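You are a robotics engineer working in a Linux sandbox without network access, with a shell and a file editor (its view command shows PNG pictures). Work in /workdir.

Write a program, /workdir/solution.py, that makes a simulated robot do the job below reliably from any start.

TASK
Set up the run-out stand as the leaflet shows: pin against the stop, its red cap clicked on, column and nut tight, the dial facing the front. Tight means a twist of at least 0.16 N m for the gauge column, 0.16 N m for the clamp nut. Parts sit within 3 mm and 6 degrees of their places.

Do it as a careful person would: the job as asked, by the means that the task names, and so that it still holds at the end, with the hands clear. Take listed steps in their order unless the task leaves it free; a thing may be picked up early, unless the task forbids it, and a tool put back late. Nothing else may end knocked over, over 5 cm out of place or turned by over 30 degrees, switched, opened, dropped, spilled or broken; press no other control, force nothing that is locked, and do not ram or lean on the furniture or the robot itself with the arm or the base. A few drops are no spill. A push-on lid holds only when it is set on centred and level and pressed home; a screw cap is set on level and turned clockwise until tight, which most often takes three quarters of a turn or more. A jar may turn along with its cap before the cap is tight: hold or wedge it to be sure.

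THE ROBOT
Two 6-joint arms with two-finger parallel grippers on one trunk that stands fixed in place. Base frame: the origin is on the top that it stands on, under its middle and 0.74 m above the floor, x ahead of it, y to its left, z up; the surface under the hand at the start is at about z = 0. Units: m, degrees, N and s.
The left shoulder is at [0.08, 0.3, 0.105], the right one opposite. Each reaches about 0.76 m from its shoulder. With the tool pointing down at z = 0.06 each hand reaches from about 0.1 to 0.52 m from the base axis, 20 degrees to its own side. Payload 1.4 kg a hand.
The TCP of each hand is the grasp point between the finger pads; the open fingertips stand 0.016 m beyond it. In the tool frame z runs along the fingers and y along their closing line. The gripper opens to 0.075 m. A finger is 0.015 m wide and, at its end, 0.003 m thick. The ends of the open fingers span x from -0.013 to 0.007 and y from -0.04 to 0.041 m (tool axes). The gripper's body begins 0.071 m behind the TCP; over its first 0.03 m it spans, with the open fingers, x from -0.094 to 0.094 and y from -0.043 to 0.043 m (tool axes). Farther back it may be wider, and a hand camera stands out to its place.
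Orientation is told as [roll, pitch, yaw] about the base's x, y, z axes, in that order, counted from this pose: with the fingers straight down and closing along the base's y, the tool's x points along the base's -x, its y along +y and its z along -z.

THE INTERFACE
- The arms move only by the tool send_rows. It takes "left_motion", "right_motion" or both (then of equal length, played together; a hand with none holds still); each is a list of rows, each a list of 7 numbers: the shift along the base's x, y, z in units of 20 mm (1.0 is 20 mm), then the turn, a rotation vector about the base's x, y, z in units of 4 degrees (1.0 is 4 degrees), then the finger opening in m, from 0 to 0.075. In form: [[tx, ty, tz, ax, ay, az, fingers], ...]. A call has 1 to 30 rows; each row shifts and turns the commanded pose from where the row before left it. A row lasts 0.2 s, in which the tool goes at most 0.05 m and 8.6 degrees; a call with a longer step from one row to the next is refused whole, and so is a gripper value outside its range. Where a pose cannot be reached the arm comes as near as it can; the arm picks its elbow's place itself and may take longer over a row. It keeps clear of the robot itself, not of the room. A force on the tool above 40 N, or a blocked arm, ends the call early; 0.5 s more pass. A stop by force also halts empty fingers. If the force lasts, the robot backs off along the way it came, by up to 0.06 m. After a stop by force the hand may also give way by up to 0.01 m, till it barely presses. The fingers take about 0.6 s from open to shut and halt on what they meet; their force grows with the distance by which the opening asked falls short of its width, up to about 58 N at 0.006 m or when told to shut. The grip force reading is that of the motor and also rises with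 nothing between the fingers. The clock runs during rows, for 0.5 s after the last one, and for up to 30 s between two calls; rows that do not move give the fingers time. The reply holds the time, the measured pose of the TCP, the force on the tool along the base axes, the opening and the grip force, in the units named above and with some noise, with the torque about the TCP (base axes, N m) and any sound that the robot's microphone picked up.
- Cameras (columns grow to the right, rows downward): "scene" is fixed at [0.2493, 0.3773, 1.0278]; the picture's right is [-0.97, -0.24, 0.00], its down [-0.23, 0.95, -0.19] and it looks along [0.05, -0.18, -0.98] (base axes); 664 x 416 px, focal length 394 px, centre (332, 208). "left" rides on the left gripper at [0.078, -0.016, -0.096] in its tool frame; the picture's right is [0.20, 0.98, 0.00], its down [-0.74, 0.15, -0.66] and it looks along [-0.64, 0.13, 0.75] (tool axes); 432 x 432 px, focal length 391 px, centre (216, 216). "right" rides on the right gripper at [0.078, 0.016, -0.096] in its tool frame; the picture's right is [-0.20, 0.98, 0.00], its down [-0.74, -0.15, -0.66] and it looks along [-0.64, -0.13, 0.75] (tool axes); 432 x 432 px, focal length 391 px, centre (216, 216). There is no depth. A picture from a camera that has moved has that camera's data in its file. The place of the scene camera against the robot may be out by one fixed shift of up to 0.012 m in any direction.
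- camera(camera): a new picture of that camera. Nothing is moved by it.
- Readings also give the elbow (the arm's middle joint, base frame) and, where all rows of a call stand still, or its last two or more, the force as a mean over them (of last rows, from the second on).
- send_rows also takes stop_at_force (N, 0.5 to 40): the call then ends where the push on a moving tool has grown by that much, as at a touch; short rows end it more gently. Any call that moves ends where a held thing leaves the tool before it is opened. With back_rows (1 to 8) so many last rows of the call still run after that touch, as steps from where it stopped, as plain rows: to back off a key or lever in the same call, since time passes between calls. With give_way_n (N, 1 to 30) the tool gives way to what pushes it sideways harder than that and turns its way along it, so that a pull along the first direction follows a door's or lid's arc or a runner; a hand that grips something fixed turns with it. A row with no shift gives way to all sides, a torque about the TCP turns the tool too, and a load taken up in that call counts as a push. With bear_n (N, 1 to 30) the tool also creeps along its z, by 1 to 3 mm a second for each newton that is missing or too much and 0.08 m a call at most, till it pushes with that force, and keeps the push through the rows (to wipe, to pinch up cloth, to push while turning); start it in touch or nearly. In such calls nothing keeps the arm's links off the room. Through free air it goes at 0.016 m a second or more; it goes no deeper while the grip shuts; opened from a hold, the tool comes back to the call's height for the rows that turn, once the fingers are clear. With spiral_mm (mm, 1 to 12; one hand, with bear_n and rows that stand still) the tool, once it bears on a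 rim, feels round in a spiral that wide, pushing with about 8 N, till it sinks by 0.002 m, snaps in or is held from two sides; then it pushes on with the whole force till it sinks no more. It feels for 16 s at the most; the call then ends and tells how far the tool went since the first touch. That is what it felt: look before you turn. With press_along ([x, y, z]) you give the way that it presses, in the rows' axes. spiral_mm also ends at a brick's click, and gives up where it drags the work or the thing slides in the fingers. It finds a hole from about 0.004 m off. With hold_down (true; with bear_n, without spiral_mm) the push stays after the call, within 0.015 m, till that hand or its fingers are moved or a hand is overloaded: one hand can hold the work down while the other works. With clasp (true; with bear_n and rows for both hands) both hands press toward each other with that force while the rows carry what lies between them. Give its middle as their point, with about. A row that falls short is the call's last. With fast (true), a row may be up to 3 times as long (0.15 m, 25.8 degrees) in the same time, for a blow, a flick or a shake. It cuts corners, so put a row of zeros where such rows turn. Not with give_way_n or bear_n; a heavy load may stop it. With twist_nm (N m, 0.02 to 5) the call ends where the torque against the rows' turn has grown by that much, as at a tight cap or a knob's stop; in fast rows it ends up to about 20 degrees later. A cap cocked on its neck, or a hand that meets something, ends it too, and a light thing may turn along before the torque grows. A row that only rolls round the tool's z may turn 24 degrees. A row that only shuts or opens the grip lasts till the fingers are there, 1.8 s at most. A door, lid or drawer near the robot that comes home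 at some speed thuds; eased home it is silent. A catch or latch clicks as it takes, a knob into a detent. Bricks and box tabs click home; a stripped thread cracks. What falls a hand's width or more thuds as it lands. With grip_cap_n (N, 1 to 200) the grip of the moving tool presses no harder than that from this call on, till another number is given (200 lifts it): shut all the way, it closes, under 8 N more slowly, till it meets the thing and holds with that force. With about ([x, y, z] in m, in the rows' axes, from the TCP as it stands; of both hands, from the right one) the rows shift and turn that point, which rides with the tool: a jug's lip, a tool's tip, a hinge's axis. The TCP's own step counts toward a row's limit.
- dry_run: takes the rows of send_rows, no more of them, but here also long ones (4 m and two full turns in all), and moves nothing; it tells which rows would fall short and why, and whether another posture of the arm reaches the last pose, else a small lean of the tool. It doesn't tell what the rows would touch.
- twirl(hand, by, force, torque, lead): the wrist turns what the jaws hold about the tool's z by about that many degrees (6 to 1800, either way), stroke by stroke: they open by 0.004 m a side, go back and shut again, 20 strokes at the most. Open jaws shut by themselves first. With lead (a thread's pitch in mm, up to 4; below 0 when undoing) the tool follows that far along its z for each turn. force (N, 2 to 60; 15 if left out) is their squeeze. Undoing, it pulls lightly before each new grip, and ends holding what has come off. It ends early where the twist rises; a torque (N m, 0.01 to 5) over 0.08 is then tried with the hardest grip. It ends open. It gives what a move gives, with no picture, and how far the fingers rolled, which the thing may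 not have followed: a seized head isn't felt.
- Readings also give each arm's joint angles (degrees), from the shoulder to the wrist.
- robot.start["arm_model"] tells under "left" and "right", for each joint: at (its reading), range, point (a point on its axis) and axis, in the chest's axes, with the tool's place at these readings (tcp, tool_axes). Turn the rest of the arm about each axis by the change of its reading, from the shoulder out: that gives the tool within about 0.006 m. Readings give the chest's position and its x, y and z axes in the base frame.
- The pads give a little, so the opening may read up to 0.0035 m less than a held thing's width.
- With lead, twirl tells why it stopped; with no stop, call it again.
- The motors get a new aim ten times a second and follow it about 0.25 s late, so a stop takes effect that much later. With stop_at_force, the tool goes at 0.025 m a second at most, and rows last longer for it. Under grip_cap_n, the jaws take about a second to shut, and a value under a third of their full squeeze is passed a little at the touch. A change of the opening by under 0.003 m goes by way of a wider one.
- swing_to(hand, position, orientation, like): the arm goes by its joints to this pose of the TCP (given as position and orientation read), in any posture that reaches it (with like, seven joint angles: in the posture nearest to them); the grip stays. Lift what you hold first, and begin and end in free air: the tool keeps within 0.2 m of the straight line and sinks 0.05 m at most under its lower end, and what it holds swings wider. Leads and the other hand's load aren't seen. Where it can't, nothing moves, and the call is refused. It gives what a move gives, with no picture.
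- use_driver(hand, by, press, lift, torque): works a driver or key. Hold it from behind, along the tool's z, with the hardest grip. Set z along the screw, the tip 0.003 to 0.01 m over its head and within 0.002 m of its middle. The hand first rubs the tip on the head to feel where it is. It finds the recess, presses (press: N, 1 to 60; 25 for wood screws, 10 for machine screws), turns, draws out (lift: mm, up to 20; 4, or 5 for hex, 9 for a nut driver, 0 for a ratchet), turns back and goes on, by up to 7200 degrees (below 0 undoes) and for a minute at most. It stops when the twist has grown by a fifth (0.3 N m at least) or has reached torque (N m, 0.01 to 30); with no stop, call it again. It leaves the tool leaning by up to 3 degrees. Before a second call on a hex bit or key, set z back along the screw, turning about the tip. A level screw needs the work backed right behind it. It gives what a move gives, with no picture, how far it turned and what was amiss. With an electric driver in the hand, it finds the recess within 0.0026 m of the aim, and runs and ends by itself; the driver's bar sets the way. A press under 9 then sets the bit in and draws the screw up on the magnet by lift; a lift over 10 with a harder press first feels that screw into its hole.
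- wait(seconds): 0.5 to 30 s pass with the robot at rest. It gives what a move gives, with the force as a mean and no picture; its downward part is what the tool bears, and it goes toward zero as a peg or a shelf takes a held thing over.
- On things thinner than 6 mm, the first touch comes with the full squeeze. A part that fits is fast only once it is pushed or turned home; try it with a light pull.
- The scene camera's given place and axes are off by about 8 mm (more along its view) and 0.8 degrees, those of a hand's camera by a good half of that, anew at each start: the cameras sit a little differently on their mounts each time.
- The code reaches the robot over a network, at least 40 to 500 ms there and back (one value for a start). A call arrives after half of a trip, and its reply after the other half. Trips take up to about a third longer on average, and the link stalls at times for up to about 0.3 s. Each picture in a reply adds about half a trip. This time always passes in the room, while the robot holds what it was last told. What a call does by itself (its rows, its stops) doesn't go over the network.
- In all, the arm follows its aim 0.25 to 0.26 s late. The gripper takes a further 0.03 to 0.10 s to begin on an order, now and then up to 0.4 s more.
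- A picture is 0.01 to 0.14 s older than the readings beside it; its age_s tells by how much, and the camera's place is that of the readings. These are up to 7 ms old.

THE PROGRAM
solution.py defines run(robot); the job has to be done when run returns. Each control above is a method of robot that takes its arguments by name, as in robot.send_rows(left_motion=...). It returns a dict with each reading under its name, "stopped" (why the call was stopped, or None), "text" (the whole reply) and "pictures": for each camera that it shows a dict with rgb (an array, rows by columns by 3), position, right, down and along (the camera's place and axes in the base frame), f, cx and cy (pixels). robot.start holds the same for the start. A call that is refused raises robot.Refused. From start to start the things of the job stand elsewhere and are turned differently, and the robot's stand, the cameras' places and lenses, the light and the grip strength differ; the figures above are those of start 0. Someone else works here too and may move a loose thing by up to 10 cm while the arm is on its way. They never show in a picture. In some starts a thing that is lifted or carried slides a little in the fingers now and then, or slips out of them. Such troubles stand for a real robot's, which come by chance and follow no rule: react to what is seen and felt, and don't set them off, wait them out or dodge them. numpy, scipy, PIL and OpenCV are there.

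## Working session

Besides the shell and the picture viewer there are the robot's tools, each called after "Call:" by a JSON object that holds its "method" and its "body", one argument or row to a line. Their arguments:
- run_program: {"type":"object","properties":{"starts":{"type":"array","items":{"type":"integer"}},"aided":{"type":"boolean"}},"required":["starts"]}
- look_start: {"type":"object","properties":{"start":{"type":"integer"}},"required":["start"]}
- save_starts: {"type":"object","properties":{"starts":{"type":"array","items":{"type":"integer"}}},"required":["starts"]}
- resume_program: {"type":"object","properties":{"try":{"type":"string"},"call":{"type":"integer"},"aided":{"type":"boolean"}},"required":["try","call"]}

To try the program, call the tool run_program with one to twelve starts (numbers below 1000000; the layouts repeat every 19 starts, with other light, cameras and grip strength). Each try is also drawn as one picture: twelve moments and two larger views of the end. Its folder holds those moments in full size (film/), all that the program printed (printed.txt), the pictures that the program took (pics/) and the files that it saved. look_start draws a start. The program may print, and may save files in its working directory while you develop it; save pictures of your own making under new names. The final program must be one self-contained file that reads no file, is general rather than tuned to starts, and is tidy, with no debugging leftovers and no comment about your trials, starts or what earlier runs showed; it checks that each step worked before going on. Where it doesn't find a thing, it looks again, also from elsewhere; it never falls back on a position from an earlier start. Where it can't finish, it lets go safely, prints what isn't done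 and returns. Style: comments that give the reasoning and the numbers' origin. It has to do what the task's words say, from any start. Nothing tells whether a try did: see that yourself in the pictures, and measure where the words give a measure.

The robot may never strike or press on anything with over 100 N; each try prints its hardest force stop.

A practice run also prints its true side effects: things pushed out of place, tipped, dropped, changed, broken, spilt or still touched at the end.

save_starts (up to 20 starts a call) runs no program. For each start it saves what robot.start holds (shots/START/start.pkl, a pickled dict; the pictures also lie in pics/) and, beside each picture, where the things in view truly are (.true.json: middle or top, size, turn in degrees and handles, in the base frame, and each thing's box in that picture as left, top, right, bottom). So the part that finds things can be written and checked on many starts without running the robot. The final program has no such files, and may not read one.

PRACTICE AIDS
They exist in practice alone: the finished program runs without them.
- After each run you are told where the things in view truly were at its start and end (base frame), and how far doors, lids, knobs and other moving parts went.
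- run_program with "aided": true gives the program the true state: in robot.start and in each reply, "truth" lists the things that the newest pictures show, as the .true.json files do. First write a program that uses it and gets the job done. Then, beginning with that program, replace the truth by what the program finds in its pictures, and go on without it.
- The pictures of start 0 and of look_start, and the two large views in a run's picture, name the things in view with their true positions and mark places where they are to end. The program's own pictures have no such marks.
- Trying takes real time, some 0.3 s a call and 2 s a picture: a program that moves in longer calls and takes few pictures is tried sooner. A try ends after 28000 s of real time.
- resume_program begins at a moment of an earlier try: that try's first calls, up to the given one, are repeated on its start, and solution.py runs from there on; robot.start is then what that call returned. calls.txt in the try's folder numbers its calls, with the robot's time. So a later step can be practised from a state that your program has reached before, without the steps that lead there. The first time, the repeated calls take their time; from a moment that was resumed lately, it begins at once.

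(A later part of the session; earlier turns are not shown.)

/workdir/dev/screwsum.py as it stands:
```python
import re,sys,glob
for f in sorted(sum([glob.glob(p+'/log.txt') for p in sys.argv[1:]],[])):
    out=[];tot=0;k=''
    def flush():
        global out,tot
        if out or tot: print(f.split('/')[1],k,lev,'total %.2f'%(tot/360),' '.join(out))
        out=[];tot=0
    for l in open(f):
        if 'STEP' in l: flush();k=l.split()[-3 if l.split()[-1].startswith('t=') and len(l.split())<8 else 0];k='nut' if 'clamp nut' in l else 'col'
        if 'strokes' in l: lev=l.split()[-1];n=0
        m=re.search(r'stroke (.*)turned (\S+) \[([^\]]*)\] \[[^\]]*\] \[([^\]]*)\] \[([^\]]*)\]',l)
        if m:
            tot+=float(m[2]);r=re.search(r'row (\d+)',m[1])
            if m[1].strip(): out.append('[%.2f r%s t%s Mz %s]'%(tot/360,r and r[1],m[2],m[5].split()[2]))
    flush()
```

Call:
{"method": "run_program", "body": {
  "starts": [48,52,53,64,68,94,50,51,54,55,57,58],
  "aided": true
}}

```text
start 48: the program ran to its end; ended at 1424 s after 965 calls; force stops 0; side effects: none; picture: runs/034_start48/film.png
truly, at the start (base frame, m): stand base middle [0.393, -0.176, 0.016], turned -67.0 degrees; vee block middle [0.178, -0.145, 0.02], turned -2.0 degrees; vee block middle [0.112, -0.169, 0.02], turned 55.0 degrees; end stop middle [0.145, 0.042, 0.031], turned -72.0 degrees; stepped test pin middle [0.298, -0.022, 0.083], turned -59.0 degrees; guide rod middle [0.27, 0.025, 0.065], turned -59.0 degrees; height sleeve middle [0.648, -0.25, 0.025], turned -26.0 degrees; gauge arm middle [0.371, -0.408, 0.008], turned -168.0 degrees; dial gauge middle [0.234, 0.085, 0.061], turned -47.0 degrees; turning cap middle [0.512, -0.423, 0.009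], turned -17.0 degrees; gauge column middle [0.556, -0.277, 0.045], turned -29.0 degrees; clamp nut middle [0.454, -0.365, 0.01], turned -67.0 degrees; gauge holder middle [0.266, 0.032, 0.023], turned -59.0 degrees; leaflet middle [0.584, 0.016, 0.133], turned -42.0 degrees; insulating tape middle [0.057, 0.594, 0.01], turned -45.0 degrees
truly, at the end (base frame, m): stand base middle [0.393, -0.176, 0.016], turned -67.0 degrees; vee block middle [0.344, -0.148, 0.043], turned 113.0 degrees; vee block middle [0.379, -0.231, 0.043], turned -67.0 degrees; end stop middle [0.328, -0.112, 0.042], turned -67.0 degrees; stepped test pin middle [0.361, -0.188, 0.059], turned -157.0 degrees; gauge arm middle [0.399, -0.174, 0.097], turned -67.0 degrees; dial gauge middle [0.362, -0.19, 0.12], turned -67.0 degrees; turning cap middle [0.389, -0.254, 0.059], turned -157.0 degrees; clamp nut middle [0.433, -0.159, 0.116], turned -131.0 degrees; gauge holder middle [0.266, 0.032, 0.023], turned -59.0 degrees; insulating tape middle [0.057, 0.594, 0.01], turned -45.0 degrees
dial gauge: the dial gauge does not sit right
The stand is set up.

start 52: the program ran to its end; ended at 1385 s after 963 calls; force stops 0; side effects: none; picture: runs/034_start52/film.png
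truly, at the start (base frame, m): stand base middle [0.358, -0.204, 0.016], turned -34.0 degrees; vee block middle [0.26, -0.072, 0.02], turned -40.0 degrees; vee block middle [0.168, -0.08, 0.02], turned 75.0 degrees; end stop middle [0.03, -0.104, 0.031], turned -36.0 degrees; stepped test pin middle [0.228, 0.005, 0.083], turned -51.0 degrees; guide rod middle [0.194, 0.047, 0.065], turned -51.0 degrees; height sleeve middle [0.579, -0.399, 0.025], turned -70.0 degrees; gauge arm middle [0.352, -0.438, 0.008], turned -138.0 degrees; dial gauge middle [0.15, 0.102, 0.061], turned -39.0 degrees; turning cap middle [0.411, -0.392, 0.009], turned -64.0 degrees; gauge column middle [0.537, -0.259, 0.045], turned -60.0 degrees; clamp nut middle [0.467, -0.351, 0.01], turned -52.0 degrees; gauge holder middle [0.189, 0.053, 0.023], turned -51.0 degrees; leaflet middle [0.632, -0.048, 0.133], turned -59.0 degrees
truly, at the end (base frame, m): stand base middle [0.358, -0.204, 0.016], turned -34.0 degrees; vee block middle [0.302, -0.206, 0.043], turned -34.0 degrees; vee block middle [0.377, -0.257, 0.043], turned -34.0 degrees; end stop middle [0.269, -0.184, 0.042], turned -124.0 degrees; stepped test pin middle [0.338, -0.23, 0.059], turned -124.0 degrees; gauge arm middle [0.362, -0.199, 0.097], turned -33.0 degrees; dial gauge middle [0.34, -0.232, 0.12], turned -35.0 degrees; turning cap middle [0.397, -0.27, 0.059], turned -124.0 degrees; clamp nut middle [0.383, -0.167, 0.116], turned -86.0 degrees; gauge holder middle [0.189, 0.053, 0.023], turned -51.0 degrees
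The stand is set up.

start 53: the program ran to its end; ended at 1876 s after 1012 calls; force stops 1, the hardest at 40 N; side effects: none; picture: runs/034_start53/film.png
truly, at the start (base frame, m): stand base middle [0.365, -0.149, 0.016], turned -48.0 degrees; vee block middle [0.213, -0.229, 0.02], turned -9.0 degrees; vee block middle [0.163, -0.124, 0.02], turned 76.0 degrees; end stop middle [0.049, -0.094, 0.031], turned -35.0 degrees; stepped test pin middle [0.232, 0.002, 0.083], turned -45.0 degrees; guide rod middle [0.194, 0.04, 0.065], turned -45.0 degrees; height sleeve middle [0.63, -0.307, 0.025], turned -66.0 degrees; gauge arm middle [0.438, -0.457, 0.008], turned -172.0 degrees; dial gauge middle [0.144, 0.09, 0.061], turned -33.0 degrees; turning cap middle [0.411, -0.339, 0.009], turned -65.0 degrees; gauge column middle [0.522, -0.219, 0.045], turned -48.0 degrees; clamp nut middle [0.466, -0.309, 0.01], turned -33.0 degrees; gauge holder middle [0.188, 0.046, 0.023], turned -45.0 degrees; leaflet middle [0.547, -0.034, 0.133], turned -45.0 degrees
truly, at the end (base frame, m): stand base middle [0.365, -0.149, 0.016], turned -48.0 degrees; vee block middle [0.31, -0.138, 0.043], turned -48.0 degrees; vee block middle [0.37, -0.204, 0.043], turned 132.0 degrees; end stop middle [0.283, -0.109, 0.042], turned -138.0 degrees; stepped test pin middle [0.339, -0.17, 0.059], turned -138.0 degrees; guide rod middle [0.371, -0.143, 0.058], turned -61.0 degrees; height sleeve middle [0.398, -0.119, 0.065], turned -42.0 degrees; gauge arm middle [0.37, -0.144, 0.097], turned -48.0 degrees; dial gauge middle [0.34, -0.171, 0.12], turned -48.0 degrees; turning cap middle [0.387, -0.223, 0.059], turned 42.0 degrees; gauge column middle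 [0.398, -0.119, 0.068], turned 33.0 degrees; clamp nut middle [0.398, -0.119, 0.116], turned -93.0 degrees; gauge holder middle [0.188, 0.046, 0.023], turned -45.0 degrees; leaflet middle [0.547, -0.034, 0.133], turned -45.0 degrees
solution.py:725: RuntimeWarning: divide by zero encountered in divide
  return self.f * points[..., :2] / points[..., 2:] + self.centre
vee block: the part has slipped out of the fingers
red cap: the cap does not click
The stand is set up.

start 64: the program ran to its end; ended at 1589 s after 889 calls; force stops 0; side effects: none; picture: runs/034_start64/film.png
truly, at the start (base frame, m): stand base middle [0.355, 0.121, 0.016], turned -148.0 degrees; vee block middle [0.224, 0.319, 0.02], turned -102.0 degrees; vee block middle [0.372, 0.367, 0.02], turned -53.0 degrees; end stop middle [0.509, 0.429, 0.031], turned -153.0 degrees; stepped test pin middle [0.471, 0.259, 0.083], turned -157.0 degrees; guide rod middle [0.521, 0.28, 0.065], turned -157.0 degrees; height sleeve middle [0.309, -0.127, 0.025], turned -173.0 degrees; gauge arm middle [0.059, 0.143, 0.008], turned 163.0 degrees; dial gauge middle [0.585, 0.307, 0.061], turned -145.0 degrees; turning cap middle [0.131, -0.074, 0.009], turned -110.0 degrees; gauge column middle [0.28, -0.075, 0.045], turned -155.0 degrees; clamp nut middle [0.212, 0.025, 0.01], turned -174.0 degrees; marker pen middle [0.262, -0.417, 0.009], turned -165.0 degrees; leaflet middle [0.545, -0.013, 0.133], turned -132.0 degrees; gauge holder middle [0.528, 0.283, 0.023], turned -157.0 degrees
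truly, at the end (base frame, m): stand base middle [0.355, 0.121, 0.016], turned -148.0 degrees; vee block middle [0.299, 0.126, 0.043], turned -147.0 degrees; vee block middle [0.375, 0.174, 0.043], turned 32.0 degrees; end stop middle [0.408, 0.195, 0.042], turned 122.0 degrees; stepped test pin middle [0.338, 0.151, 0.059], turned 122.0 degrees; guide rod middle [0.359, 0.114, 0.058], turned 149.0 degrees; height sleeve middle [0.378, 0.084, 0.065], turned -173.0 degrees; gauge arm middle [0.358, 0.116, 0.097], turned -148.0 degrees; dial gauge middle [0.337, 0.15, 0.12], turned -147.0 degrees; turning cap middle [0.278, 0.113, 0.06], turned 123.0 degrees; gauge column middle [0.378, 0.084, 0.068], turned -79.0 degrees; clamp nut middle [0.378, 0.084, 0.116], turned 158.0 degrees; marker pen middle [0.262, -0.417, 0.009], turned -165.0 degrees; gauge holder middle [0.528, 0.283, 0.023], turned -157.0 degrees; leaflet middle [0.545, -0.013, 0.133], turned -132.0 degrees
vee block: the part has slipped out of the fingers
gauge arm: no grip on the gauge arm is within reach
gauge arm: no grip on the gauge arm is within reach
The stand is set up.

start 68: the program ran to its end; ended at 1381 s after 860 calls; force stops 0; side effects: none; picture: runs/034_start68/film.png
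truly, at the start (base frame, m): stand base middle [0.302, 0.205, 0.016], turned -110.0 degrees; vee block middle [0.314, 0.42, 0.02], turned -139.0 degrees; vee block middle [0.418, 0.432, 0.02], turned -23.0 degrees; end stop middle [0.475, 0.488, 0.031], turned -103.0 degrees; stepped test pin middle [0.476, 0.343, 0.083], turned -145.0 degrees; guide rod middle [0.52, 0.374, 0.065], turned -145.0 degrees; height sleeve middle [0.122, -0.049, 0.025], turned -128.0 degrees; gauge arm middle [0.081, 0.135, 0.008], turned 167.0 degrees; dial gauge middle [0.577, 0.414, 0.061], turned -133.0 degrees; turning cap middle [0.114, 0.038, 0.009], turned -119.0 degrees; gauge column middle [0.246, -0.015, 0.045], turned -120.0 degrees; clamp nut middle [0.19, 0.062, 0.01], turned -116.0 degrees; marker pen middle [0.262, -0.346, 0.009], turned -165.0 degrees; leaflet middle [0.496, -0.014, 0.133], turned -147.0 degrees; gauge holder middle [0.526, 0.379, 0.023], turned -145.0 degrees
truly, at the end (base frame, m): stand base middle [0.302, 0.205, 0.016], turned -110.0 degrees; vee block middle [0.286, 0.259, 0.043], turned -110.0 degrees; vee block middle [0.254, 0.175, 0.043], turned -110.0 degrees; end stop middle [0.3, 0.297, 0.042], turned -110.0 degrees; stepped test pin middle [0.271, 0.219, 0.059], turned 160.0 degrees; guide rod middle [0.309, 0.202, 0.058], turned -169.0 degrees; height sleeve middle [0.343, 0.189, 0.065], turned -65.0 degrees; gauge arm middle [0.307, 0.202, 0.097], turned -110.0 degrees; dial gauge middle [0.269, 0.216, 0.12], turned -111.0 degrees; turning cap middle [0.246, 0.152, 0.059], turned -20.0 degrees; gauge column middle [0.343, 0.19, 0.068], turned -34.0 degrees; clamp nut middle [0.343, 0.19, 0.116], turned -92.0 degrees; marker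 pen middle [0.262, -0.346, 0.009], turned -165.0 degrees; leaflet middle [0.496, -0.014, 0.133], turned -147.0 degrees
gauge arm: no grip on the gauge arm is within reach
gauge arm: no grip on the gauge arm is within reach
The stand is set up.

start 94: the program ran to its end; ended at 1623 s after 897 calls; force stops 0; side effects: none; picture: runs/034_start94/film.png
truly, at the start (base frame, m): stand base middle [0.341, 0.173, 0.016], turned -156.0 degrees; vee block middle [0.249, 0.325, 0.02], turned -117.0 degrees; vee block middle [0.312, 0.459, 0.02], turned -78.0 degrees; end stop middle [0.574, 0.47, 0.031], turned -152.0 degrees; stepped test pin middle [0.551, 0.248, 0.083], turned -143.0 degrees; guide rod middle [0.594, 0.28, 0.065], turned -143.0 degrees; height sleeve middle [0.084, 0.026, 0.025], turned -171.0 degrees; gauge arm middle [0.113, 0.188, 0.008], turned 152.0 degrees; dial gauge middle [0.65, 0.322, 0.061], turned -131.0 degrees; turning cap middle [0.135, -0.011, 0.009], turned -127.0 degrees; gauge column middle [0.223, 0.003, 0.045], turned -122.0 degrees; clamp nut middle [0.131, 0.111, 0.01], turned -151.0 degrees; marker pen middle [0.262, -0.346, 0.009], turned -165.0 degrees; gauge holder middle [0.6, 0.285, 0.023], turned -143.0 degrees; leaflet middle [0.571, 0.0, 0.133], turned -136.0 degrees
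truly, at the end (base frame, m): stand base middle [0.341, 0.173, 0.016], turned -156.0 degrees; vee block middle [0.369, 0.222, 0.043], turned -156.0 degrees; vee block middle [0.286, 0.186, 0.043], turned -156.0 degrees; end stop middle [0.406, 0.239, 0.042], turned -156.0 degrees; stepped test pin middle [0.33, 0.205, 0.059], turned 114.0 degrees; guide rod middle [0.344, 0.166, 0.058], turned 165.0 degrees; height sleeve middle [0.359, 0.133, 0.065], turned -39.0 degrees; gauge arm middle [0.344, 0.167, 0.097], turned -156.0 degrees; dial gauge middle [0.328, 0.205, 0.12], turned -156.0 degrees; turning cap middle [0.265, 0.176, 0.059], turned -66.0 degrees; gauge column middle [0.359, 0.133, 0.068], turned -35.0 degrees; clamp nut middle [0.359, 0.133, 0.116], turned -173.0 degrees; marker pen middle [0.262, -0.346, 0.009], turned -165.0 degrees; worn wheel middle [-0.12, -0.474, 0.007], turned -135.0 degrees; gauge holder middle [0.6, 0.285, 0.023], turned -143.0 degrees
vee block: the vee block is not where it was
vee block: no grip on the vee block is within reach
gauge arm: no grip on the gauge arm is within reach
gauge arm: no grip on the gauge arm is within reach
The stand is set up.

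start 50: the program ran to its end; ended at 1253 s after 785 calls; force stops 0; side effects: none; picture: runs/034_start50/film.png
truly, at the start (base frame, m): stand base middle [0.293, 0.118, 0.016], turned -130.0 degrees; vee block middle [0.398, 0.305, 0.02], turned -116.0 degrees; vee block middle [0.327, 0.379, 0.02], turned -32.0 degrees; end stop middle [0.391, 0.446, 0.031], turned -140.0 degrees; guide rod middle [0.533, 0.245, 0.065], turned -99.0 degrees; height sleeve middle [0.154, 0.024, 0.025], turned -132.0 degrees; dial gauge middle [0.544, 0.314, 0.061], turned -87.0 degrees; turning cap middle [0.101, 0.006, 0.009], turned -125.0 degrees; gauge column middle [0.331, -0.04, 0.045], turned -134.0 degrees; clamp nut middle [0.231, -0.06, 0.01], turned -162.0 degrees; gauge holder middle [0.535, 0.253, 0.023], turned -99.0 degrees; marker pen middle [0.262, -0.417, 0.009], turned -165.0 degrees; leaflet middle [0.575, 0.001, 0.133], turned -132.0 degrees
truly, at the end (base frame, m): stand base middle [0.293, 0.118, 0.016], turned -130.0 degrees; vee block middle [0.296, 0.174, 0.043], turned -130.0 degrees; vee block middle [0.238, 0.105, 0.043], turned -130.0 degrees; end stop middle [0.322, 0.205, 0.042], turned 140.0 degrees; stepped test pin middle [0.268, 0.141, 0.059], turned 140.0 degrees; guide rod middle [0.299, 0.112, 0.058], turned -127.0 degrees; height sleeve middle [0.326, 0.089, 0.065], turned -97.0 degrees; gauge arm middle [0.297, 0.114, 0.097], turned -130.0 degrees; dial gauge middle [0.266, 0.14, 0.12], turned -129.0 degrees; turning cap middle [0.222, 0.087, 0.059], turned -40.0 degrees; gauge column middle [0.326, 0.089, 0.068], turned -172.0 degrees; clamp nut middle [0.326, 0.089, 0.116], turned -151.0 degrees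; marker pen middle [0.262, -0.417, 0.009], turned -165.0 degrees; gauge holder middle [0.535, 0.252, 0.023], turned -99.0 degrees
The stand is set up.

start 51: the program ran to its end; ended at 1252 s after 915 calls; force stops 0; side effects: none; picture: runs/034_start51/film.png
truly, at the start (base frame, m): stand base middle [0.302, 0.18, 0.016], turned -126.0 degrees; vee block middle [0.365, 0.348, 0.02], turned -141.0 degrees; vee block middle [0.286, 0.393, 0.02], turned -17.0 degrees; end stop middle [0.451, 0.468, 0.031], turned -108.0 degrees; stepped test pin middle [0.437, 0.3, 0.083], turned -169.0 degrees; height sleeve middle [0.304, -0.001, 0.025], turned -110.0 degrees; gauge arm middle [0.115, 0.167, 0.008], turned 136.0 degrees; dial gauge middle [0.558, 0.324, 0.061], turned -157.0 degrees; turning cap middle [0.198, 0.064, 0.009], turned -150.0 degrees; gauge column middle [0.366, 0.063, 0.045], turned -138.0 degrees; clamp nut middle [0.132, 0.108, 0.01], turned -132.0 degrees; gauge holder middle [0.497, 0.312, 0.023], turned -169.0 degrees; marker pen middle [0.262, -0.346, 0.009], turned -165.0 degrees; leaflet middle [0.604, 0.055, 0.133], turned -134.0 degrees
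truly, at the end (base frame, m): stand base middle [0.302, 0.18, 0.016], turned -126.0 degrees; vee block middle [0.301, 0.236, 0.043], turned -126.0 degrees; vee block middle [0.248, 0.164, 0.043], turned 54.0 degrees; end stop middle [0.325, 0.268, 0.042], turned -126.0 degrees; stepped test pin middle [0.276, 0.201, 0.059], turned 144.0 degrees; guide rod middle [0.309, 0.175, 0.058], turned 141.0 degrees; height sleeve middle [0.338, 0.154, 0.065], turned -83.0 degrees; gauge arm middle [0.308, 0.177, 0.097], turned -127.0 degrees; dial gauge middle [0.276, 0.201, 0.12], turned -125.0 degrees; turning cap middle [0.234, 0.144, 0.059], turned 144.0 degrees; gauge column middle [0.338, 0.154, 0.068], turned -82.0 degrees; clamp nut middle [0.338, 0.154, 0.116], turned -146.0 degrees; marker pen middle [0.262, -0.346, 0.009], turned -165.0 degrees; gauge holder middle [0.497, 0.312, 0.023], turned -169.0 degrees; worn wheel middle [-0.12, -0.474, 0.007], turned -135.0 degrees
dial gauge: the dial gauge does not sit right
The stand is set up.

start 54: the program ran to its end; ended at 1386 s after 960 calls; force stops 0; side effects: none; picture: runs/034_start54/film.png
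truly, at the start (base frame, m): stand base middle [0.286, 0.222, 0.016], turned -134.0 degrees; vee block middle [0.352, 0.374, 0.02], turned -126.0 degrees; vee block middle [0.435, 0.372, 0.02], turned -36.0 degrees; end stop middle [0.453, 0.544, 0.031], turned -116.0 degrees; stepped test pin middle [0.473, 0.279, 0.083], turned -150.0 degrees; guide rod middle [0.52, 0.306, 0.065], turned -150.0 degrees; height sleeve middle [0.117, -0.033, 0.025], turned -138.0 degrees; gauge arm middle [0.075, 0.14, 0.008], turned 140.0 degrees; dial gauge middle [0.581, 0.341, 0.061], turned -138.0 degrees; turning cap middle [0.145, 0.044, 0.009], turned -137.0 degrees; gauge column middle [0.299, -0.023, 0.045], turned -152.0 degrees; clamp nut middle [0.249, 0.019, 0.01], turned -138.0 degrees; gauge holder middle [0.527, 0.31, 0.023], turned -150.0 degrees; marker pen middle [0.262, -0.346, 0.009], turned -165.0 degrees; leaflet middle [0.552, 0.026, 0.133], turned -133.0 degrees
truly, at the end (base frame, m): stand base middle [0.286, 0.222, 0.016], turned -134.0 degrees; vee block middle [0.293, 0.278, 0.043], turned -134.0 degrees; vee block middle [0.231, 0.213, 0.043], turned -134.0 degrees; end stop middle [0.321, 0.307, 0.042], turned -134.0 degrees; stepped test pin middle [0.264, 0.247, 0.059], turned 136.0 degrees; gauge arm middle [0.291, 0.218, 0.097], turned -135.0 degrees; dial gauge middle [0.263, 0.246, 0.12], turned -134.0 degrees; turning cap middle [0.214, 0.196, 0.059], turned -44.0 degrees; gauge column middle [0.318, 0.192, 0.068], turned -176.0 degrees; clamp nut middle [0.318, 0.192, 0.116], turned -144.0 degrees; marker pen middle [0.262, -0.346, 0.009], turned -165.0 degrees; worn wheel middle [-0.12, -0.474, 0.007], turned -135.0 degrees
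red cap: the part has slipped out of the fingers
gauge column: the gauge column is not where it was
dial gauge: the dial gauge does not sit right
The stand is set up.

start 55: the program ran to its end; ended at 1154 s after 846 calls; force stops 0; side effects: none; picture: runs/034_start55/film.png
truly, at the start (base frame, m): stand base middle [0.366, 0.15, 0.016], turned -131.0 degrees; vee block middle [0.455, 0.262, 0.02], turned -121.0 degrees; vee block middle [0.397, 0.388, 0.02], turned -76.0 degrees; end stop middle [0.56, 0.317, 0.031], turned -117.0 degrees; stepped test pin middle [0.564, 0.19, 0.083], turned -123.0 degrees; guide rod middle [0.594, 0.236, 0.065], turned -123.0 degrees; height sleeve middle [0.103, -0.017, 0.025], turned -125.0 degrees; gauge arm middle [0.146, 0.159, 0.008], turned 157.0 degrees; dial gauge middle [0.631, 0.294, 0.061], turned -111.0 degrees; turning cap middle [0.236, -0.061, 0.009], turned -99.0 degrees; gauge column middle [0.414, -0.009, 0.045], turned -127.0 degrees; clamp nut middle [0.309, -0.045, 0.01], turned -172.0 degrees; marker pen middle [0.297, -0.382, 0.009], turned -165.0 degrees; gauge holder middle [0.598, 0.242, 0.023], turned -123.0 degrees; leaflet middle [0.577, -0.038, 0.133], turned -134.0 degrees
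truly, at the end (base frame, m): stand base middle [0.366, 0.15, 0.016], turned -131.0 degrees; vee block middle [0.371, 0.207, 0.043], turned -131.0 degrees; vee block middle [0.311, 0.139, 0.043], turned -131.0 degrees; end stop middle [0.397, 0.236, 0.042], turned -41.0 degrees; stepped test pin middle [0.342, 0.174, 0.059], turned 139.0 degrees; guide rod middle [0.372, 0.145, 0.058], turned -167.0 degrees; height sleeve middle [0.4, 0.121, 0.065], turned -31.0 degrees; gauge arm middle [0.371, 0.146, 0.097], turned -131.0 degrees; dial gauge middle [0.34, 0.172, 0.12], turned -131.0 degrees; turning cap middle [0.295, 0.12, 0.059], turned 139.0 degrees; gauge column middle [0.399, 0.121, 0.068], turned -46.0 degrees; clamp nut middle [0.399, 0.121, 0.116], turned -180.0 degrees; marker pen middle [0.297, -0.382, 0.009], turned -165.0 degrees; worn wheel middle [-0.085, -0.509, 0.007], turned -135.0 degrees
The stand is set up.

start 57: the program ran to its end; ended at 1556 s after 889 calls; force stops 0; side effects: none; picture: runs/034_start57/film.png
truly, at the start (base frame, m): stand base middle [0.325, 0.173, 0.016], turned -108.0 degrees; vee block middle [0.261, 0.344, 0.02], turned -147.0 degrees; vee block middle [0.321, 0.44, 0.02], turned -16.0 degrees; end stop middle [0.414, 0.373, 0.031], turned -122.0 degrees; stepped test pin middle [0.549, 0.313, 0.083], turned -104.0 degrees; guide rod middle [0.562, 0.365, 0.065], turned -104.0 degrees; height sleeve middle [0.261, -0.055, 0.025], turned -171.0 degrees; gauge arm middle [0.106, 0.077, 0.008], turned 132.0 degrees; dial gauge middle [0.578, 0.433, 0.061], turned -92.0 degrees; turning cap middle [0.144, 0.002, 0.009], turned -136.0 degrees; gauge column middle [0.226, 0.0, 0.045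], turned -128.0 degrees; clamp nut middle [0.182, 0.055, 0.01], turned -149.0 degrees; gauge holder middle [0.564, 0.373, 0.023], turned -104.0 degrees; marker pen middle [0.262, -0.346, 0.009], turned -165.0 degrees; leaflet middle [0.605, 0.026, 0.133], turned -135.0 degrees
truly, at the end (base frame, m): stand base middle [0.325, 0.173, 0.016], turned -108.0 degrees; vee block middle [0.307, 0.227, 0.043], turned 72.0 degrees; vee block middle [0.279, 0.141, 0.043], turned -108.0 degrees; end stop middle [0.32, 0.265, 0.042], turned -108.0 degrees; stepped test pin middle [0.293, 0.186, 0.059], turned 162.0 degrees; guide rod middle [0.333, 0.171, 0.058], turned -122.0 degrees; gauge arm middle [0.331, 0.172, 0.097], turned -109.0 degrees; dial gauge middle [0.293, 0.184, 0.12], turned -108.0 degrees; turning cap middle [0.271, 0.118, 0.059], turned 162.0 degrees; clamp nut middle [0.367, 0.159, 0.116], turned -177.0 degrees; marker pen middle [0.262, -0.346, 0.009], turned -165.0 degrees; worn wheel middle [-0.12, -0.474, 0.007], turned -135.0 degrees
dial gauge: the dial gauge does not sit right
The stand is set up.

start 58: the program ran to its end; ended at 1398 s after 891 calls; force stops 0; side effects: none; picture: runs/034_start58/film.png
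truly, at the start (base frame, m): stand base middle [0.304, 0.226, 0.016], turned -132.0 degrees; vee block middle [0.438, 0.302, 0.02], turned -143.0 degrees; vee block middle [0.29, 0.451, 0.02], turned -84.0 degrees; end stop middle [0.417, 0.392, 0.031], turned -128.0 degrees; stepped test pin middle [0.523, 0.309, 0.083], turned -135.0 degrees; guide rod middle [0.561, 0.347, 0.065], turned -135.0 degrees; height sleeve middle [0.241, -0.025, 0.025], turned -153.0 degrees; gauge arm middle [0.031, 0.122, 0.008], turned 100.0 degrees; dial gauge middle [0.611, 0.396, 0.061], turned -123.0 degrees; turning cap middle [0.116, 0.044, 0.009], turned -108.0 degrees; gauge column middle [0.311, 0.04, 0.045], turned -113.0 degrees; clamp nut middle [0.164, 0.109, 0.01], turned -122.0 degrees; marker pen middle [0.262, -0.346, 0.009], turned -165.0 degrees; leaflet middle [0.509, -0.039, 0.133], turned -130.0 degrees
truly, at the end (base frame, m): stand base middle [0.304, 0.226, 0.016], turned -132.0 degrees; vee block middle [0.31, 0.282, 0.043], turned -132.0 degrees; vee block middle [0.249, 0.215, 0.043], turned -132.0 degrees; end stop middle [0.337, 0.312, 0.042], turned -132.0 degrees; stepped test pin middle [0.281, 0.251, 0.059], turned 138.0 degrees; guide rod middle [0.31, 0.22, 0.058], turned 150.0 degrees; height sleeve middle [0.336, 0.196, 0.065], turned -119.0 degrees; gauge arm middle [0.309, 0.222, 0.097], turned -133.0 degrees; dial gauge middle [0.278, 0.249, 0.12], turned -132.0 degrees; turning cap middle [0.233, 0.198, 0.059], turned 138.0 degrees; gauge column middle [0.337, 0.196, 0.068], turned -48.0 degrees; clamp nut middle [0.337, 0.196, 0.116], turned -85.0 degrees; marker pen middle [0.262, -0.346, 0.009], turned -165.0 degrees; worn wheel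 middle [-0.12, -0.474, 0.007], turned -135.0 degrees; leaflet middle [0.509, -0.039, 0.133], turned -130.0 degrees; gauge holder middle [0.567, 0.352, 0.023], turned -134.0 degrees
test pin: the test pin jams in the holder
red cap: the red cap has turned in the fingers
red cap: the red cap has turned in the fingers
dial gauge: the part has slipped out of the fingers
The stand is set up.
```

```bash
cd /workdir; grep -H END runs/034_start*/log.txt | cut -c1-420; python dev/screwsum.py 'runs/034_*'
```

```text
runs/034_start48/log.txt:[2046] END [] t=1423 vee 0.8, vee 1.0, stop 1.6, pin 1.0, cap 1.3, column 1.5, sleeve 0.8, rod 0.9, arm 0.8/0/2, nut 1.1, dial 0.9/0/1
runs/034_start50/log.txt:[1757] END [] t=1252 vee 0.5, vee 0.5, stop 0.2, pin 0.8, cap 1.0, column 1.6, sleeve 1.3, rod 0.7, arm 1.1/0/2, nut 1.2, dial 1.3/1/1
runs/034_start51/log.txt:[1892] END [] t=1251 vee 0.6, vee 1.0, stop 0.6, pin 0.6, cap 0.4, column 1.1, sleeve 0.7, rod 0.1, arm 1.2/-1/2, nut 0.3, dial 1.8/1/1
runs/034_start52/log.txt:[1956] END [] t=1385 vee 0.7, vee 0.5, stop 0.4, pin 0.8, cap 0.6, column 1.1, sleeve 0.7, rod 0.3, arm 0.8/1/2, nut 0.3, dial 0.9/-1/1
runs/034_start53/log.txt:[2414] END [] t=1874 vee 0.4, vee 1.1, stop 0.9, pin 0.5, cap 0.7, column 1.1, sleeve 0.7, rod 0.4, arm 0.9/0/2, nut 0.3, dial 0.6/0/0
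runs/034_start54/log.txt:[1989] END [] t=1386 vee 0.5, vee 0.6, stop 0.5, pin 0.6, cap 0.5, column 1.4, sleeve 0.7, rod 0.1, arm 0.8/-1/2, nut 0.9, dial 1.4/0/1
runs/034_start55/log.txt:[1762] END [] t=1154 vee 1.3, vee 1.1, stop 0.5, pin 0.4, cap 0.4, column 1.3, sleeve 0.8, rod 0.7, arm 0.6/0/2, nut 0.7, dial 0.6/0/2
runs/034_start57/log.txt:[2020] END [] t=1554 vee 0.9, vee 0.7, stop 0.8, pin 1.0, cap 0.9, column 1.2, sleeve 0.8, rod 0.6, arm 1.2/-1/2, nut 0.5, dial 0.6/0/0
runs/034_start58/log.txt:[1937] END [] t=1397 vee 0.8, vee 0.4, stop 0.9, pin 1.0, cap 1.0, column 1.1, sleeve 1.3, rod 0.4, arm 0.7/-1/2, nut 0.3, dial 1.1/0/2
runs/034_start64/log.txt:[2100] END [] t=1588 vee 0.9, vee 0.6, stop 1.6, pin 1.2, cap 1.1, column 1.4, sleeve 1.1, rod 0.5, arm 0.9/0/2, nut 1.0, dial 0.5/1/0
runs/034_start68/log.txt:[1911] END [] t=1380 vee 0.4, vee 1.5, stop 0.6, pin 0.5, cap 1.0, column 1.4, sleeve 1.3, rod 1.0, arm 1.5/0/2, nut 0.9, dial 1.5/-1/2
runs/034_start94/log.txt:[2111] END [] t=1622 vee 0.6, vee 0.9, stop 1.1, pin 0.8, cap 0.9, column 1.3, sleeve 0.9, rod 0.9, arm 0.7/0/2, nut 0.7, dial 1.4/0/1
034_start48 col 4.6 total 4.01 [3.98 r9 t53 Mz -0.33] [4.01 r3 t11 Mz -0.29]
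034_start48 nut 6.3 total 5.26 [5.25 r12 t73 Mz -0.28] [5.26 r3 t5 Mz -0.32]
034_start50 col 3.2 total 4.01 [3.98 r10 t58 Mz -0.29] [4.01 r3 t13 Mz -0.21]
034_start50 nut 4.0 total 5.27 [5.26 r13 t75 Mz 0.07] [5.27 r3 t4 Mz -0.31]
034_start51 col 5.8 total 4.04 [4.01 r11 t67 Mz -0.21] [4.04 r3 t11 Mz -0.15]
034_start51 nut 5.2 total 5.25 [3.10 r7 t35 Mz -0.01] [3.72 r7 t38 Mz -0.04] [4.33 r7 t34 Mz -0.02] [5.24 r22 t143 Mz -0.28] [5.25 r3 t5 Mz -0.34]
034_start52 col 3.3 total 4.04 [4.01 r9 t54 Mz -0.27] [4.04 r3 t11 Mz -0.31]
034_start52 nut 4.6 total 5.26 [5.26 r20 t125 Mz 0.14] [5.26 r3 t2 Mz -0.24]
034_start53 col 4.2 total 4.01 [3.99 r8 t48 Mz -0.2] [4.01 r3 t6 Mz -0.24]
034_start53 nut 5.4 total 5.26 [5.25 r22 t141 Mz 0.1] [5.26 r3 t3 Mz -0.3]
034_start54 col 7.4 total 0.46 
034_start54 col 4.2 total 3.99 [3.98 r8 t46 Mz -0.14] [3.99 r3 t4 Mz -0.18]
034_start54 nut 7.5 total 5.26 [5.24 r17 t103 Mz -0.19] [5.26 r3 t5 Mz -0.36]
034_start55 col 3.7 total 4.03 [3.99 r9 t56 Mz -0.33] [4.03 r3 t14 Mz -0.31]
034_start55 nut 5.8 total 5.27 [3.90 r6 t34 Mz -0.01] [3.96 r4 t21 Mz -0.1] [5.23 r23 t149 Mz -0.32] [5.26 r3 t13 Mz 0.] [5.27 r3 t2 Mz -0.26]
034_start57 col 5.6 total 4.00 [3.97 r3 t9 Mz -0.23] [4.00 r3 t11 Mz -0.21]
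034_start57 nut 4.0 total 5.26 [5.24 r19 t118 Mz -0.09] [5.26 r3 t5 Mz -0.33]
034_start58 col 1.9 total 4.06 [4.03 r12 t72 Mz -0.16] [4.06 r3 t10 Mz -0.13]
034_start58 nut 5.3 total 5.25 [3.48 r8 t40 Mz 0.28] [5.24 r6 t29 Mz -0.08] [5.25 r3 t4 Mz -0.31]
034_start64 col 4.0 total 3.99 [3.98 r8 t49 Mz -0.23] [3.99 r3 t5 Mz -0.26]
034_start64 nut 5.6 total 5.28 [3.70 r6 t34 Mz -0.07] [5.27 r11 t66 Mz 0.06] [5.28 r3 t3 Mz -0.32]
034_start68 col 2.9 total 4.03 [4.00 r10 t56 Mz -0.18] [4.03 r3 t13 Mz -0.21]
034_start68 nut 4.0 total 5.26 [5.24 r11 t68 Mz -0.27] [5.26 r3 t8 Mz -0.31]
034_start94 col 2.4 total 4.02 [3.99 r9 t52 Mz -0.2] [4.02 r4 t10 Mz -0.3]
034_start94 nut 4.7 total 5.27 [5.26 r17 t102 Mz 0.07] [5.27 r3 t3 Mz -0.31]
```

```bash
cd /workdir; grep -n "STEP\|STOP.*force\|insert red" runs/034_start53/log.txt | cut -c1-200 | head -50; grep -n "STEP" runs/034_start58/log.txt | cut -c1-160
```

```text
80:[ 688] STEP 0 vee block  t=334
110:[ 734] STEP 1 vee block  t=387
120:[ 770]    STOP stopped in row 7 (right hand): the force on the tool passed its limit at 40 N (the readings are from after the stop); the commanded pose is now the measured one [0.7 0.3 0. ] 0.0
121:[ 770] STEP 1 vee block the part has slipped out of the fingers t=426
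187:[ 986] STEP 2 end stop  t=620
222:[1056] STEP 3 test pin  t=693
261:[1140] STEP 4 red cap  t=772
307:[1271]   insert red cap 0 True False
308:[1275] STEP 4 red cap the cap does not click t=888
337:[1430]   insert red cap 0 True True
368:[1481] STEP 5 gauge column  t=973
413:[1721] STEP 6 height sleeve  t=1212
473:[1841] STEP 7 guide rod  t=1323
511:[1896] STEP 8 gauge arm  t=1387
545:[1951] STEP 9 clamp nut  t=1458
583:[2239] STEP 10 dial gauge  t=1727
70:[ 450] STEP 0 vee block  t=146
93:[ 499] STEP 1 vee block  t=187
119:[ 552] STEP 2 end stop  t=228
146:[ 591] STEP 3 test pin  t=269
153:[ 611] STEP 3 test pin the test pin jams in the holder t=294
215:[ 684] STEP 4 red cap  t=373
226:[ 719] STEP 4 red cap the red cap has turned in the fingers t=403
231:[ 723] STEP 4 red cap the red cap has turned in the fingers t=405
320:[ 887] STEP 5 gauge column  t=565
358:[1109] STEP 6 height sleeve  t=758
397:[1168] STEP 7 guide rod  t=817
435:[1222] STEP 8 gauge arm  t=865
472:[1393] STEP 9 clamp nut  t=931
513:[1730] STEP 10 dial gauge  t=1178
527:[1752] STEP 10 dial gauge the part has slipped out of the fingers t=1207
```

```bash
cd /workdir; sed -n 110,135p runs/034_start53/log.txt | cut -c1-230; sed -n 296,312p runs/034_start53/log.txt | cut -c1-200; grep -n "def grasp" -A62 src/h_fitter.py
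```

```text
[ 734] STEP 1 vee block  t=387
[ 734]  plan vee block direct 0.7
[ 738]  pick vee block [ 0.  0. 26.] [180.  10. 180.] [ 60. -17. 117.  68.  -5. -16.]
[ 739]   sight vee block score 0.71 len 195 [ 0.38  1.65  0.24  0.25 -0.12  0.19] 51
[ 747]   gripped 0.0439 60.6 [-1.02 -0.09  0.06 -0.13  0.45  0.12]
[ 750]   hold score 0.75 len 169 [-0.51 -0.14 -1.1   0.45  0.33  0.2 ]  tilt 0.4 z 35.9 [(0, 43), (0, 35)] 52
[ 766]   hold score 0.49 len 173 [ 2.6   1.   22.74 -1.4  -1.32 -0.54] SLID tilt 9.3 z 46.1 [(0, 43), (12, 41)] 53
[ 766]   plate score 0.92 len 46 [-1.97  4.11  0.47  0.41 -0.05  0.04] 54
[ 766]   miss [38.99 29.32  9.47  6.69 -6.19 -2.63]
[ 770]    KEYS {'stopped in row 7 (right hand)': 'the force on the tool passed its limit at 40 N (the readings are from after the stop); the commanded pose is now the measured one'}
[ 770]    STOP stopped in row 7 (right hand): the force on the tool passed its limit at 40 N (the readings are from after the stop); the commanded pose is now the measured one [0.7 0.3 0. ] 0.0
[ 770] STEP 1 vee block the part has slipped out of the fingers t=426
[ 821]  rank vee block 2 22 [0.75, 0.69, 0.63, 0.63] [ 315.1 -253.8   21.9] [ 89.8  -0.2 -49.1]
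[ 821]   found vee block [ 300. -267.   22.] TRUE [([0.31, -0.138, 0.043], -48.0, 0), ([0.305, -0.263, 0.022], -49.0, 90)] 55
[ 821]   sight vee block score 0.80 len 138 [-0.63 -0.83  1.46 -0.24  0.16  0.06] 56
[ 821]   truly [([0.31, -0.138, 0.043], -48.0, 0), ([0.305, -0.263, 0.022], -49.0, 90)]
[ 839]   plate score 0.80 len 403 [-0.6   0.71 -0.02  0.44 -0.15 -0.16] 57
[ 839]    tempered [-0.83  0.55  0.02  0.2  -0.05 -0.01]
[ 839]   seat vee block score 0.86 len 191 off 0.3 [ 0.2  -0.03  0.04  0.21 -0.53 -0.39] 58
[ 839] doubtful []
[ 841]  plan vee block direct inf via 8.1 108
[ 846]  pick vee block [ 0.   4.5 25.4] [-180.  -40.  -90.] [-23. -36. 138.  48. -44. -54.]
[ 847]   sight vee block score 0.73 len 201 [-1.01 -3.15  1.55 -0.34 -0.19 -0.32] 59
[ 854]   gripped 0.0258 59.8 [-1.    1.42 -1.32  0.3   0.27  0.2 ]
[ 857]   hold score 0.77 len 121 [-1.43 -0.28 -1.25  1.01  0.79  0.38]  tilt 87.8 z 31.4 [(0, 43), (89, 32)] 60
[ 872]   set down [ 307.5 -430.9    0. ] [  0.   0. 150.] False cost 6
[1244]      slide level -2.8 short -1.8 [ 0.4  0.4 -1.6] [-0.   0.5  0.1] [ 3.2 -3.2  0.2]
[1246]      slide level -3.8 short -2.0 [ 0.4  0.4 -1.8] [-0.   0.6  0.1] [ 3.7 -3.4 -0.2]
[1249]      slide push 5 short -2.5 [ 1.   0.9 -1.8] [ 0.   0.6 -0. ] [ 0.3 -4.5  0. ]
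[1252]      slide push 10 short -3.7 [ 1.4  1.2 -1.1] [ 0.1  0.5 -0.4] [ 5.8 -6.   0.6]
[1255]      slide push 10 short -4.5 [ 1.2  1.1 -1. ] [ 0.1  0.5 -0.4] [ 5.5 -8.5  0.5]
[1258]      slide push 15 short -6.0 [ 1.4  1.3 -1.4] [ 0.1  0.8 -0.6] [  8.4 -10.8   0.6]
[1261]      slide push 15 short -6.2 [ 1.4  1.3 -1.5] [ 0.1  1.1 -0.5] [  8.1 -12.1   2.1]
[1264]      slide push 20 short -7.5 [ 1.7  1.5 -1.6] [ 0.5  1.1 -0.8] [  6.5 -13.8   2.5]
[1267]      slide push 20 short -7.6 [ 1.7  1.5 -1.5] [ 0.5  1.1 -0.8] [  9.3 -15.3   4.2]
[1269]      slide push 25 short -8.7 [ 1.6  1.5 -1.6] [ 0.4  1.2 -0.8] [ 12.1 -19.6   5.5]
[1271]      slide push 25 short -9.1 [ 1.7  1.6 -1.5] [ 0.4  1.4 -0.9] [ 10.6 -21.6   4.7]
[1271]   insert red cap 0 True False
[1275] STEP 4 red cap the cap does not click t=888
[1281]   hold score 0.79 len 75 [-0.25  0.53  0.51 -0.27  0.03  0.09]  tilt 90.3 z 59.3 [(91, 62)] 117
[1281]   plate score 0.75 len 265 [-0.74 -2.5  -1.16 -0.18 -0.23 -0.17] 118
[1281]    tempered [-1.06 -2.41 -1.19 -0.17  0.05 -0.11]
[1281]   miss [-9.04  6.12 -1.25 -0.15  0.03  0.06]
181:    def grasp(self, thing, picks, out):
182-        """Close the fingers on a part, by the first of the picks that the arm can get to."""
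183-        bench, hand = self.bench, self.hand
184-        bench.watch()
185-        for grip, turn, play in picks:
186-            T, gap = bench.pose(thing) @ turn @ grip.pose, min(OPEN, grip.width + play)
187-            space, hand.opening = bench.space(max(gap, hand.gap)), gap
188-            if space.go(T @ BACK, then=[shifted(T, out), T]):
189-                break
190-        else:
191-            raise Cornered(thing)
192-        log(' pick', thing.kind.name, show(grip.pose), (hand.q / DEG).round())  #dbg
193-        just_found, self.looked_for = thing is self.looked_for, None
194-        least = bench.GOOD - 0.05 if just_found else bench.SURE
195-        for _ in range(3):
196-            view = hand.look()
197-            if bench.sunk(thing) and any(bench.sight(view, holder) for holder in bench.loose(HOLDER)):
198-                least = bench.FAINT     # upright steel mirrors the mat, but the holder tells where it is
199-            view = bench.unexplained(view, thing)
200-            match = bench.sight(view, thing, least) or bench.sight(view, thing, bench.SURE, 7)
201-            if not match and thing.kind is COLUMN:      # its shaft mirrors the mat, and nothing near fits better
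202-                match = bench.sight(view, thing)
203-            if not match and not (just_found and bench.hidden(view, thing)):
204-                raise Missing(thing)
205-            pose = (self.survey.camera(view.q) @ match.pose if match else bench.pose(thing)) @ turn
206-            T = pose @ grip.pose
207-            if np.linalg.norm((T @ BACK)[:3, 3] - hand.tool[:3, 3]) < 0.008:
208-                break
209-            hand.line(T @ BACK)
210-        bench.watch(view)
211-        self.exit = T @ BACK
212-        hand.line(shifted(T @ at(0, 0, -5), 0.005 * Z))
213-        hand.settle(shifted(T, 0.004 * Z), within=0.0008)       # leaning fingertips would wedge on the mat
214-        hand.line(T, 0.002)
215-        hold = inv(hand.tool) @ pose
216-        self.close(thing, grip.width)
217-        log('  gripped', hand.gap, hand.reply[hand.side + '_grip_force'], six(offset(inv(grip.pose), hold)))  #dbg
218-        # The pads centre the part and square it up, but leave it as it was in their own plane.
219-        slid = offset(np.eye(4), hold @ grip.pose) * [1, 0, 1, 0, 1, 0]
220-        bench.held, self.clearest = thing, None
221-        bench.hold = self.first_hold = nudge(np.eye(4), slid) @ inv(grip.pose)
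222-        self.exit = shifted(T, out)
223-
224-    def close(self, thing, width):
225-        """Shut the fingers, and make sure by their opening that the part is between them."""
226-        hand, gap = self.hand, self.hand.opening
227-        hand.grip(0)
228-        if not -0.005 < hand.gap - width < 0.002:
229-            log('  closed on', hand.gap)  #dbg
230-            hand.grip(gap)
231-            raise Missing(thing)
232-        hand.width = width
233-
234-    def open(self, play=PLAY / 2):
235-        """Take the push off and let go; the map then has the part where the fingers had it."""
236-        bench, hand = self.bench, self.hand
237-        tool, width, hand.width = hand.tool, hand.width, None
238-        hand.line(tool)
239-        hand.grip(width + play)
240-        bench.enter(bench.held, tool @ bench.hold, doubt(1.5, 1.5))
241-        bench.held, self.exit = None, tool @ BACK
242-
243-    def draw_out(self, depth):
```

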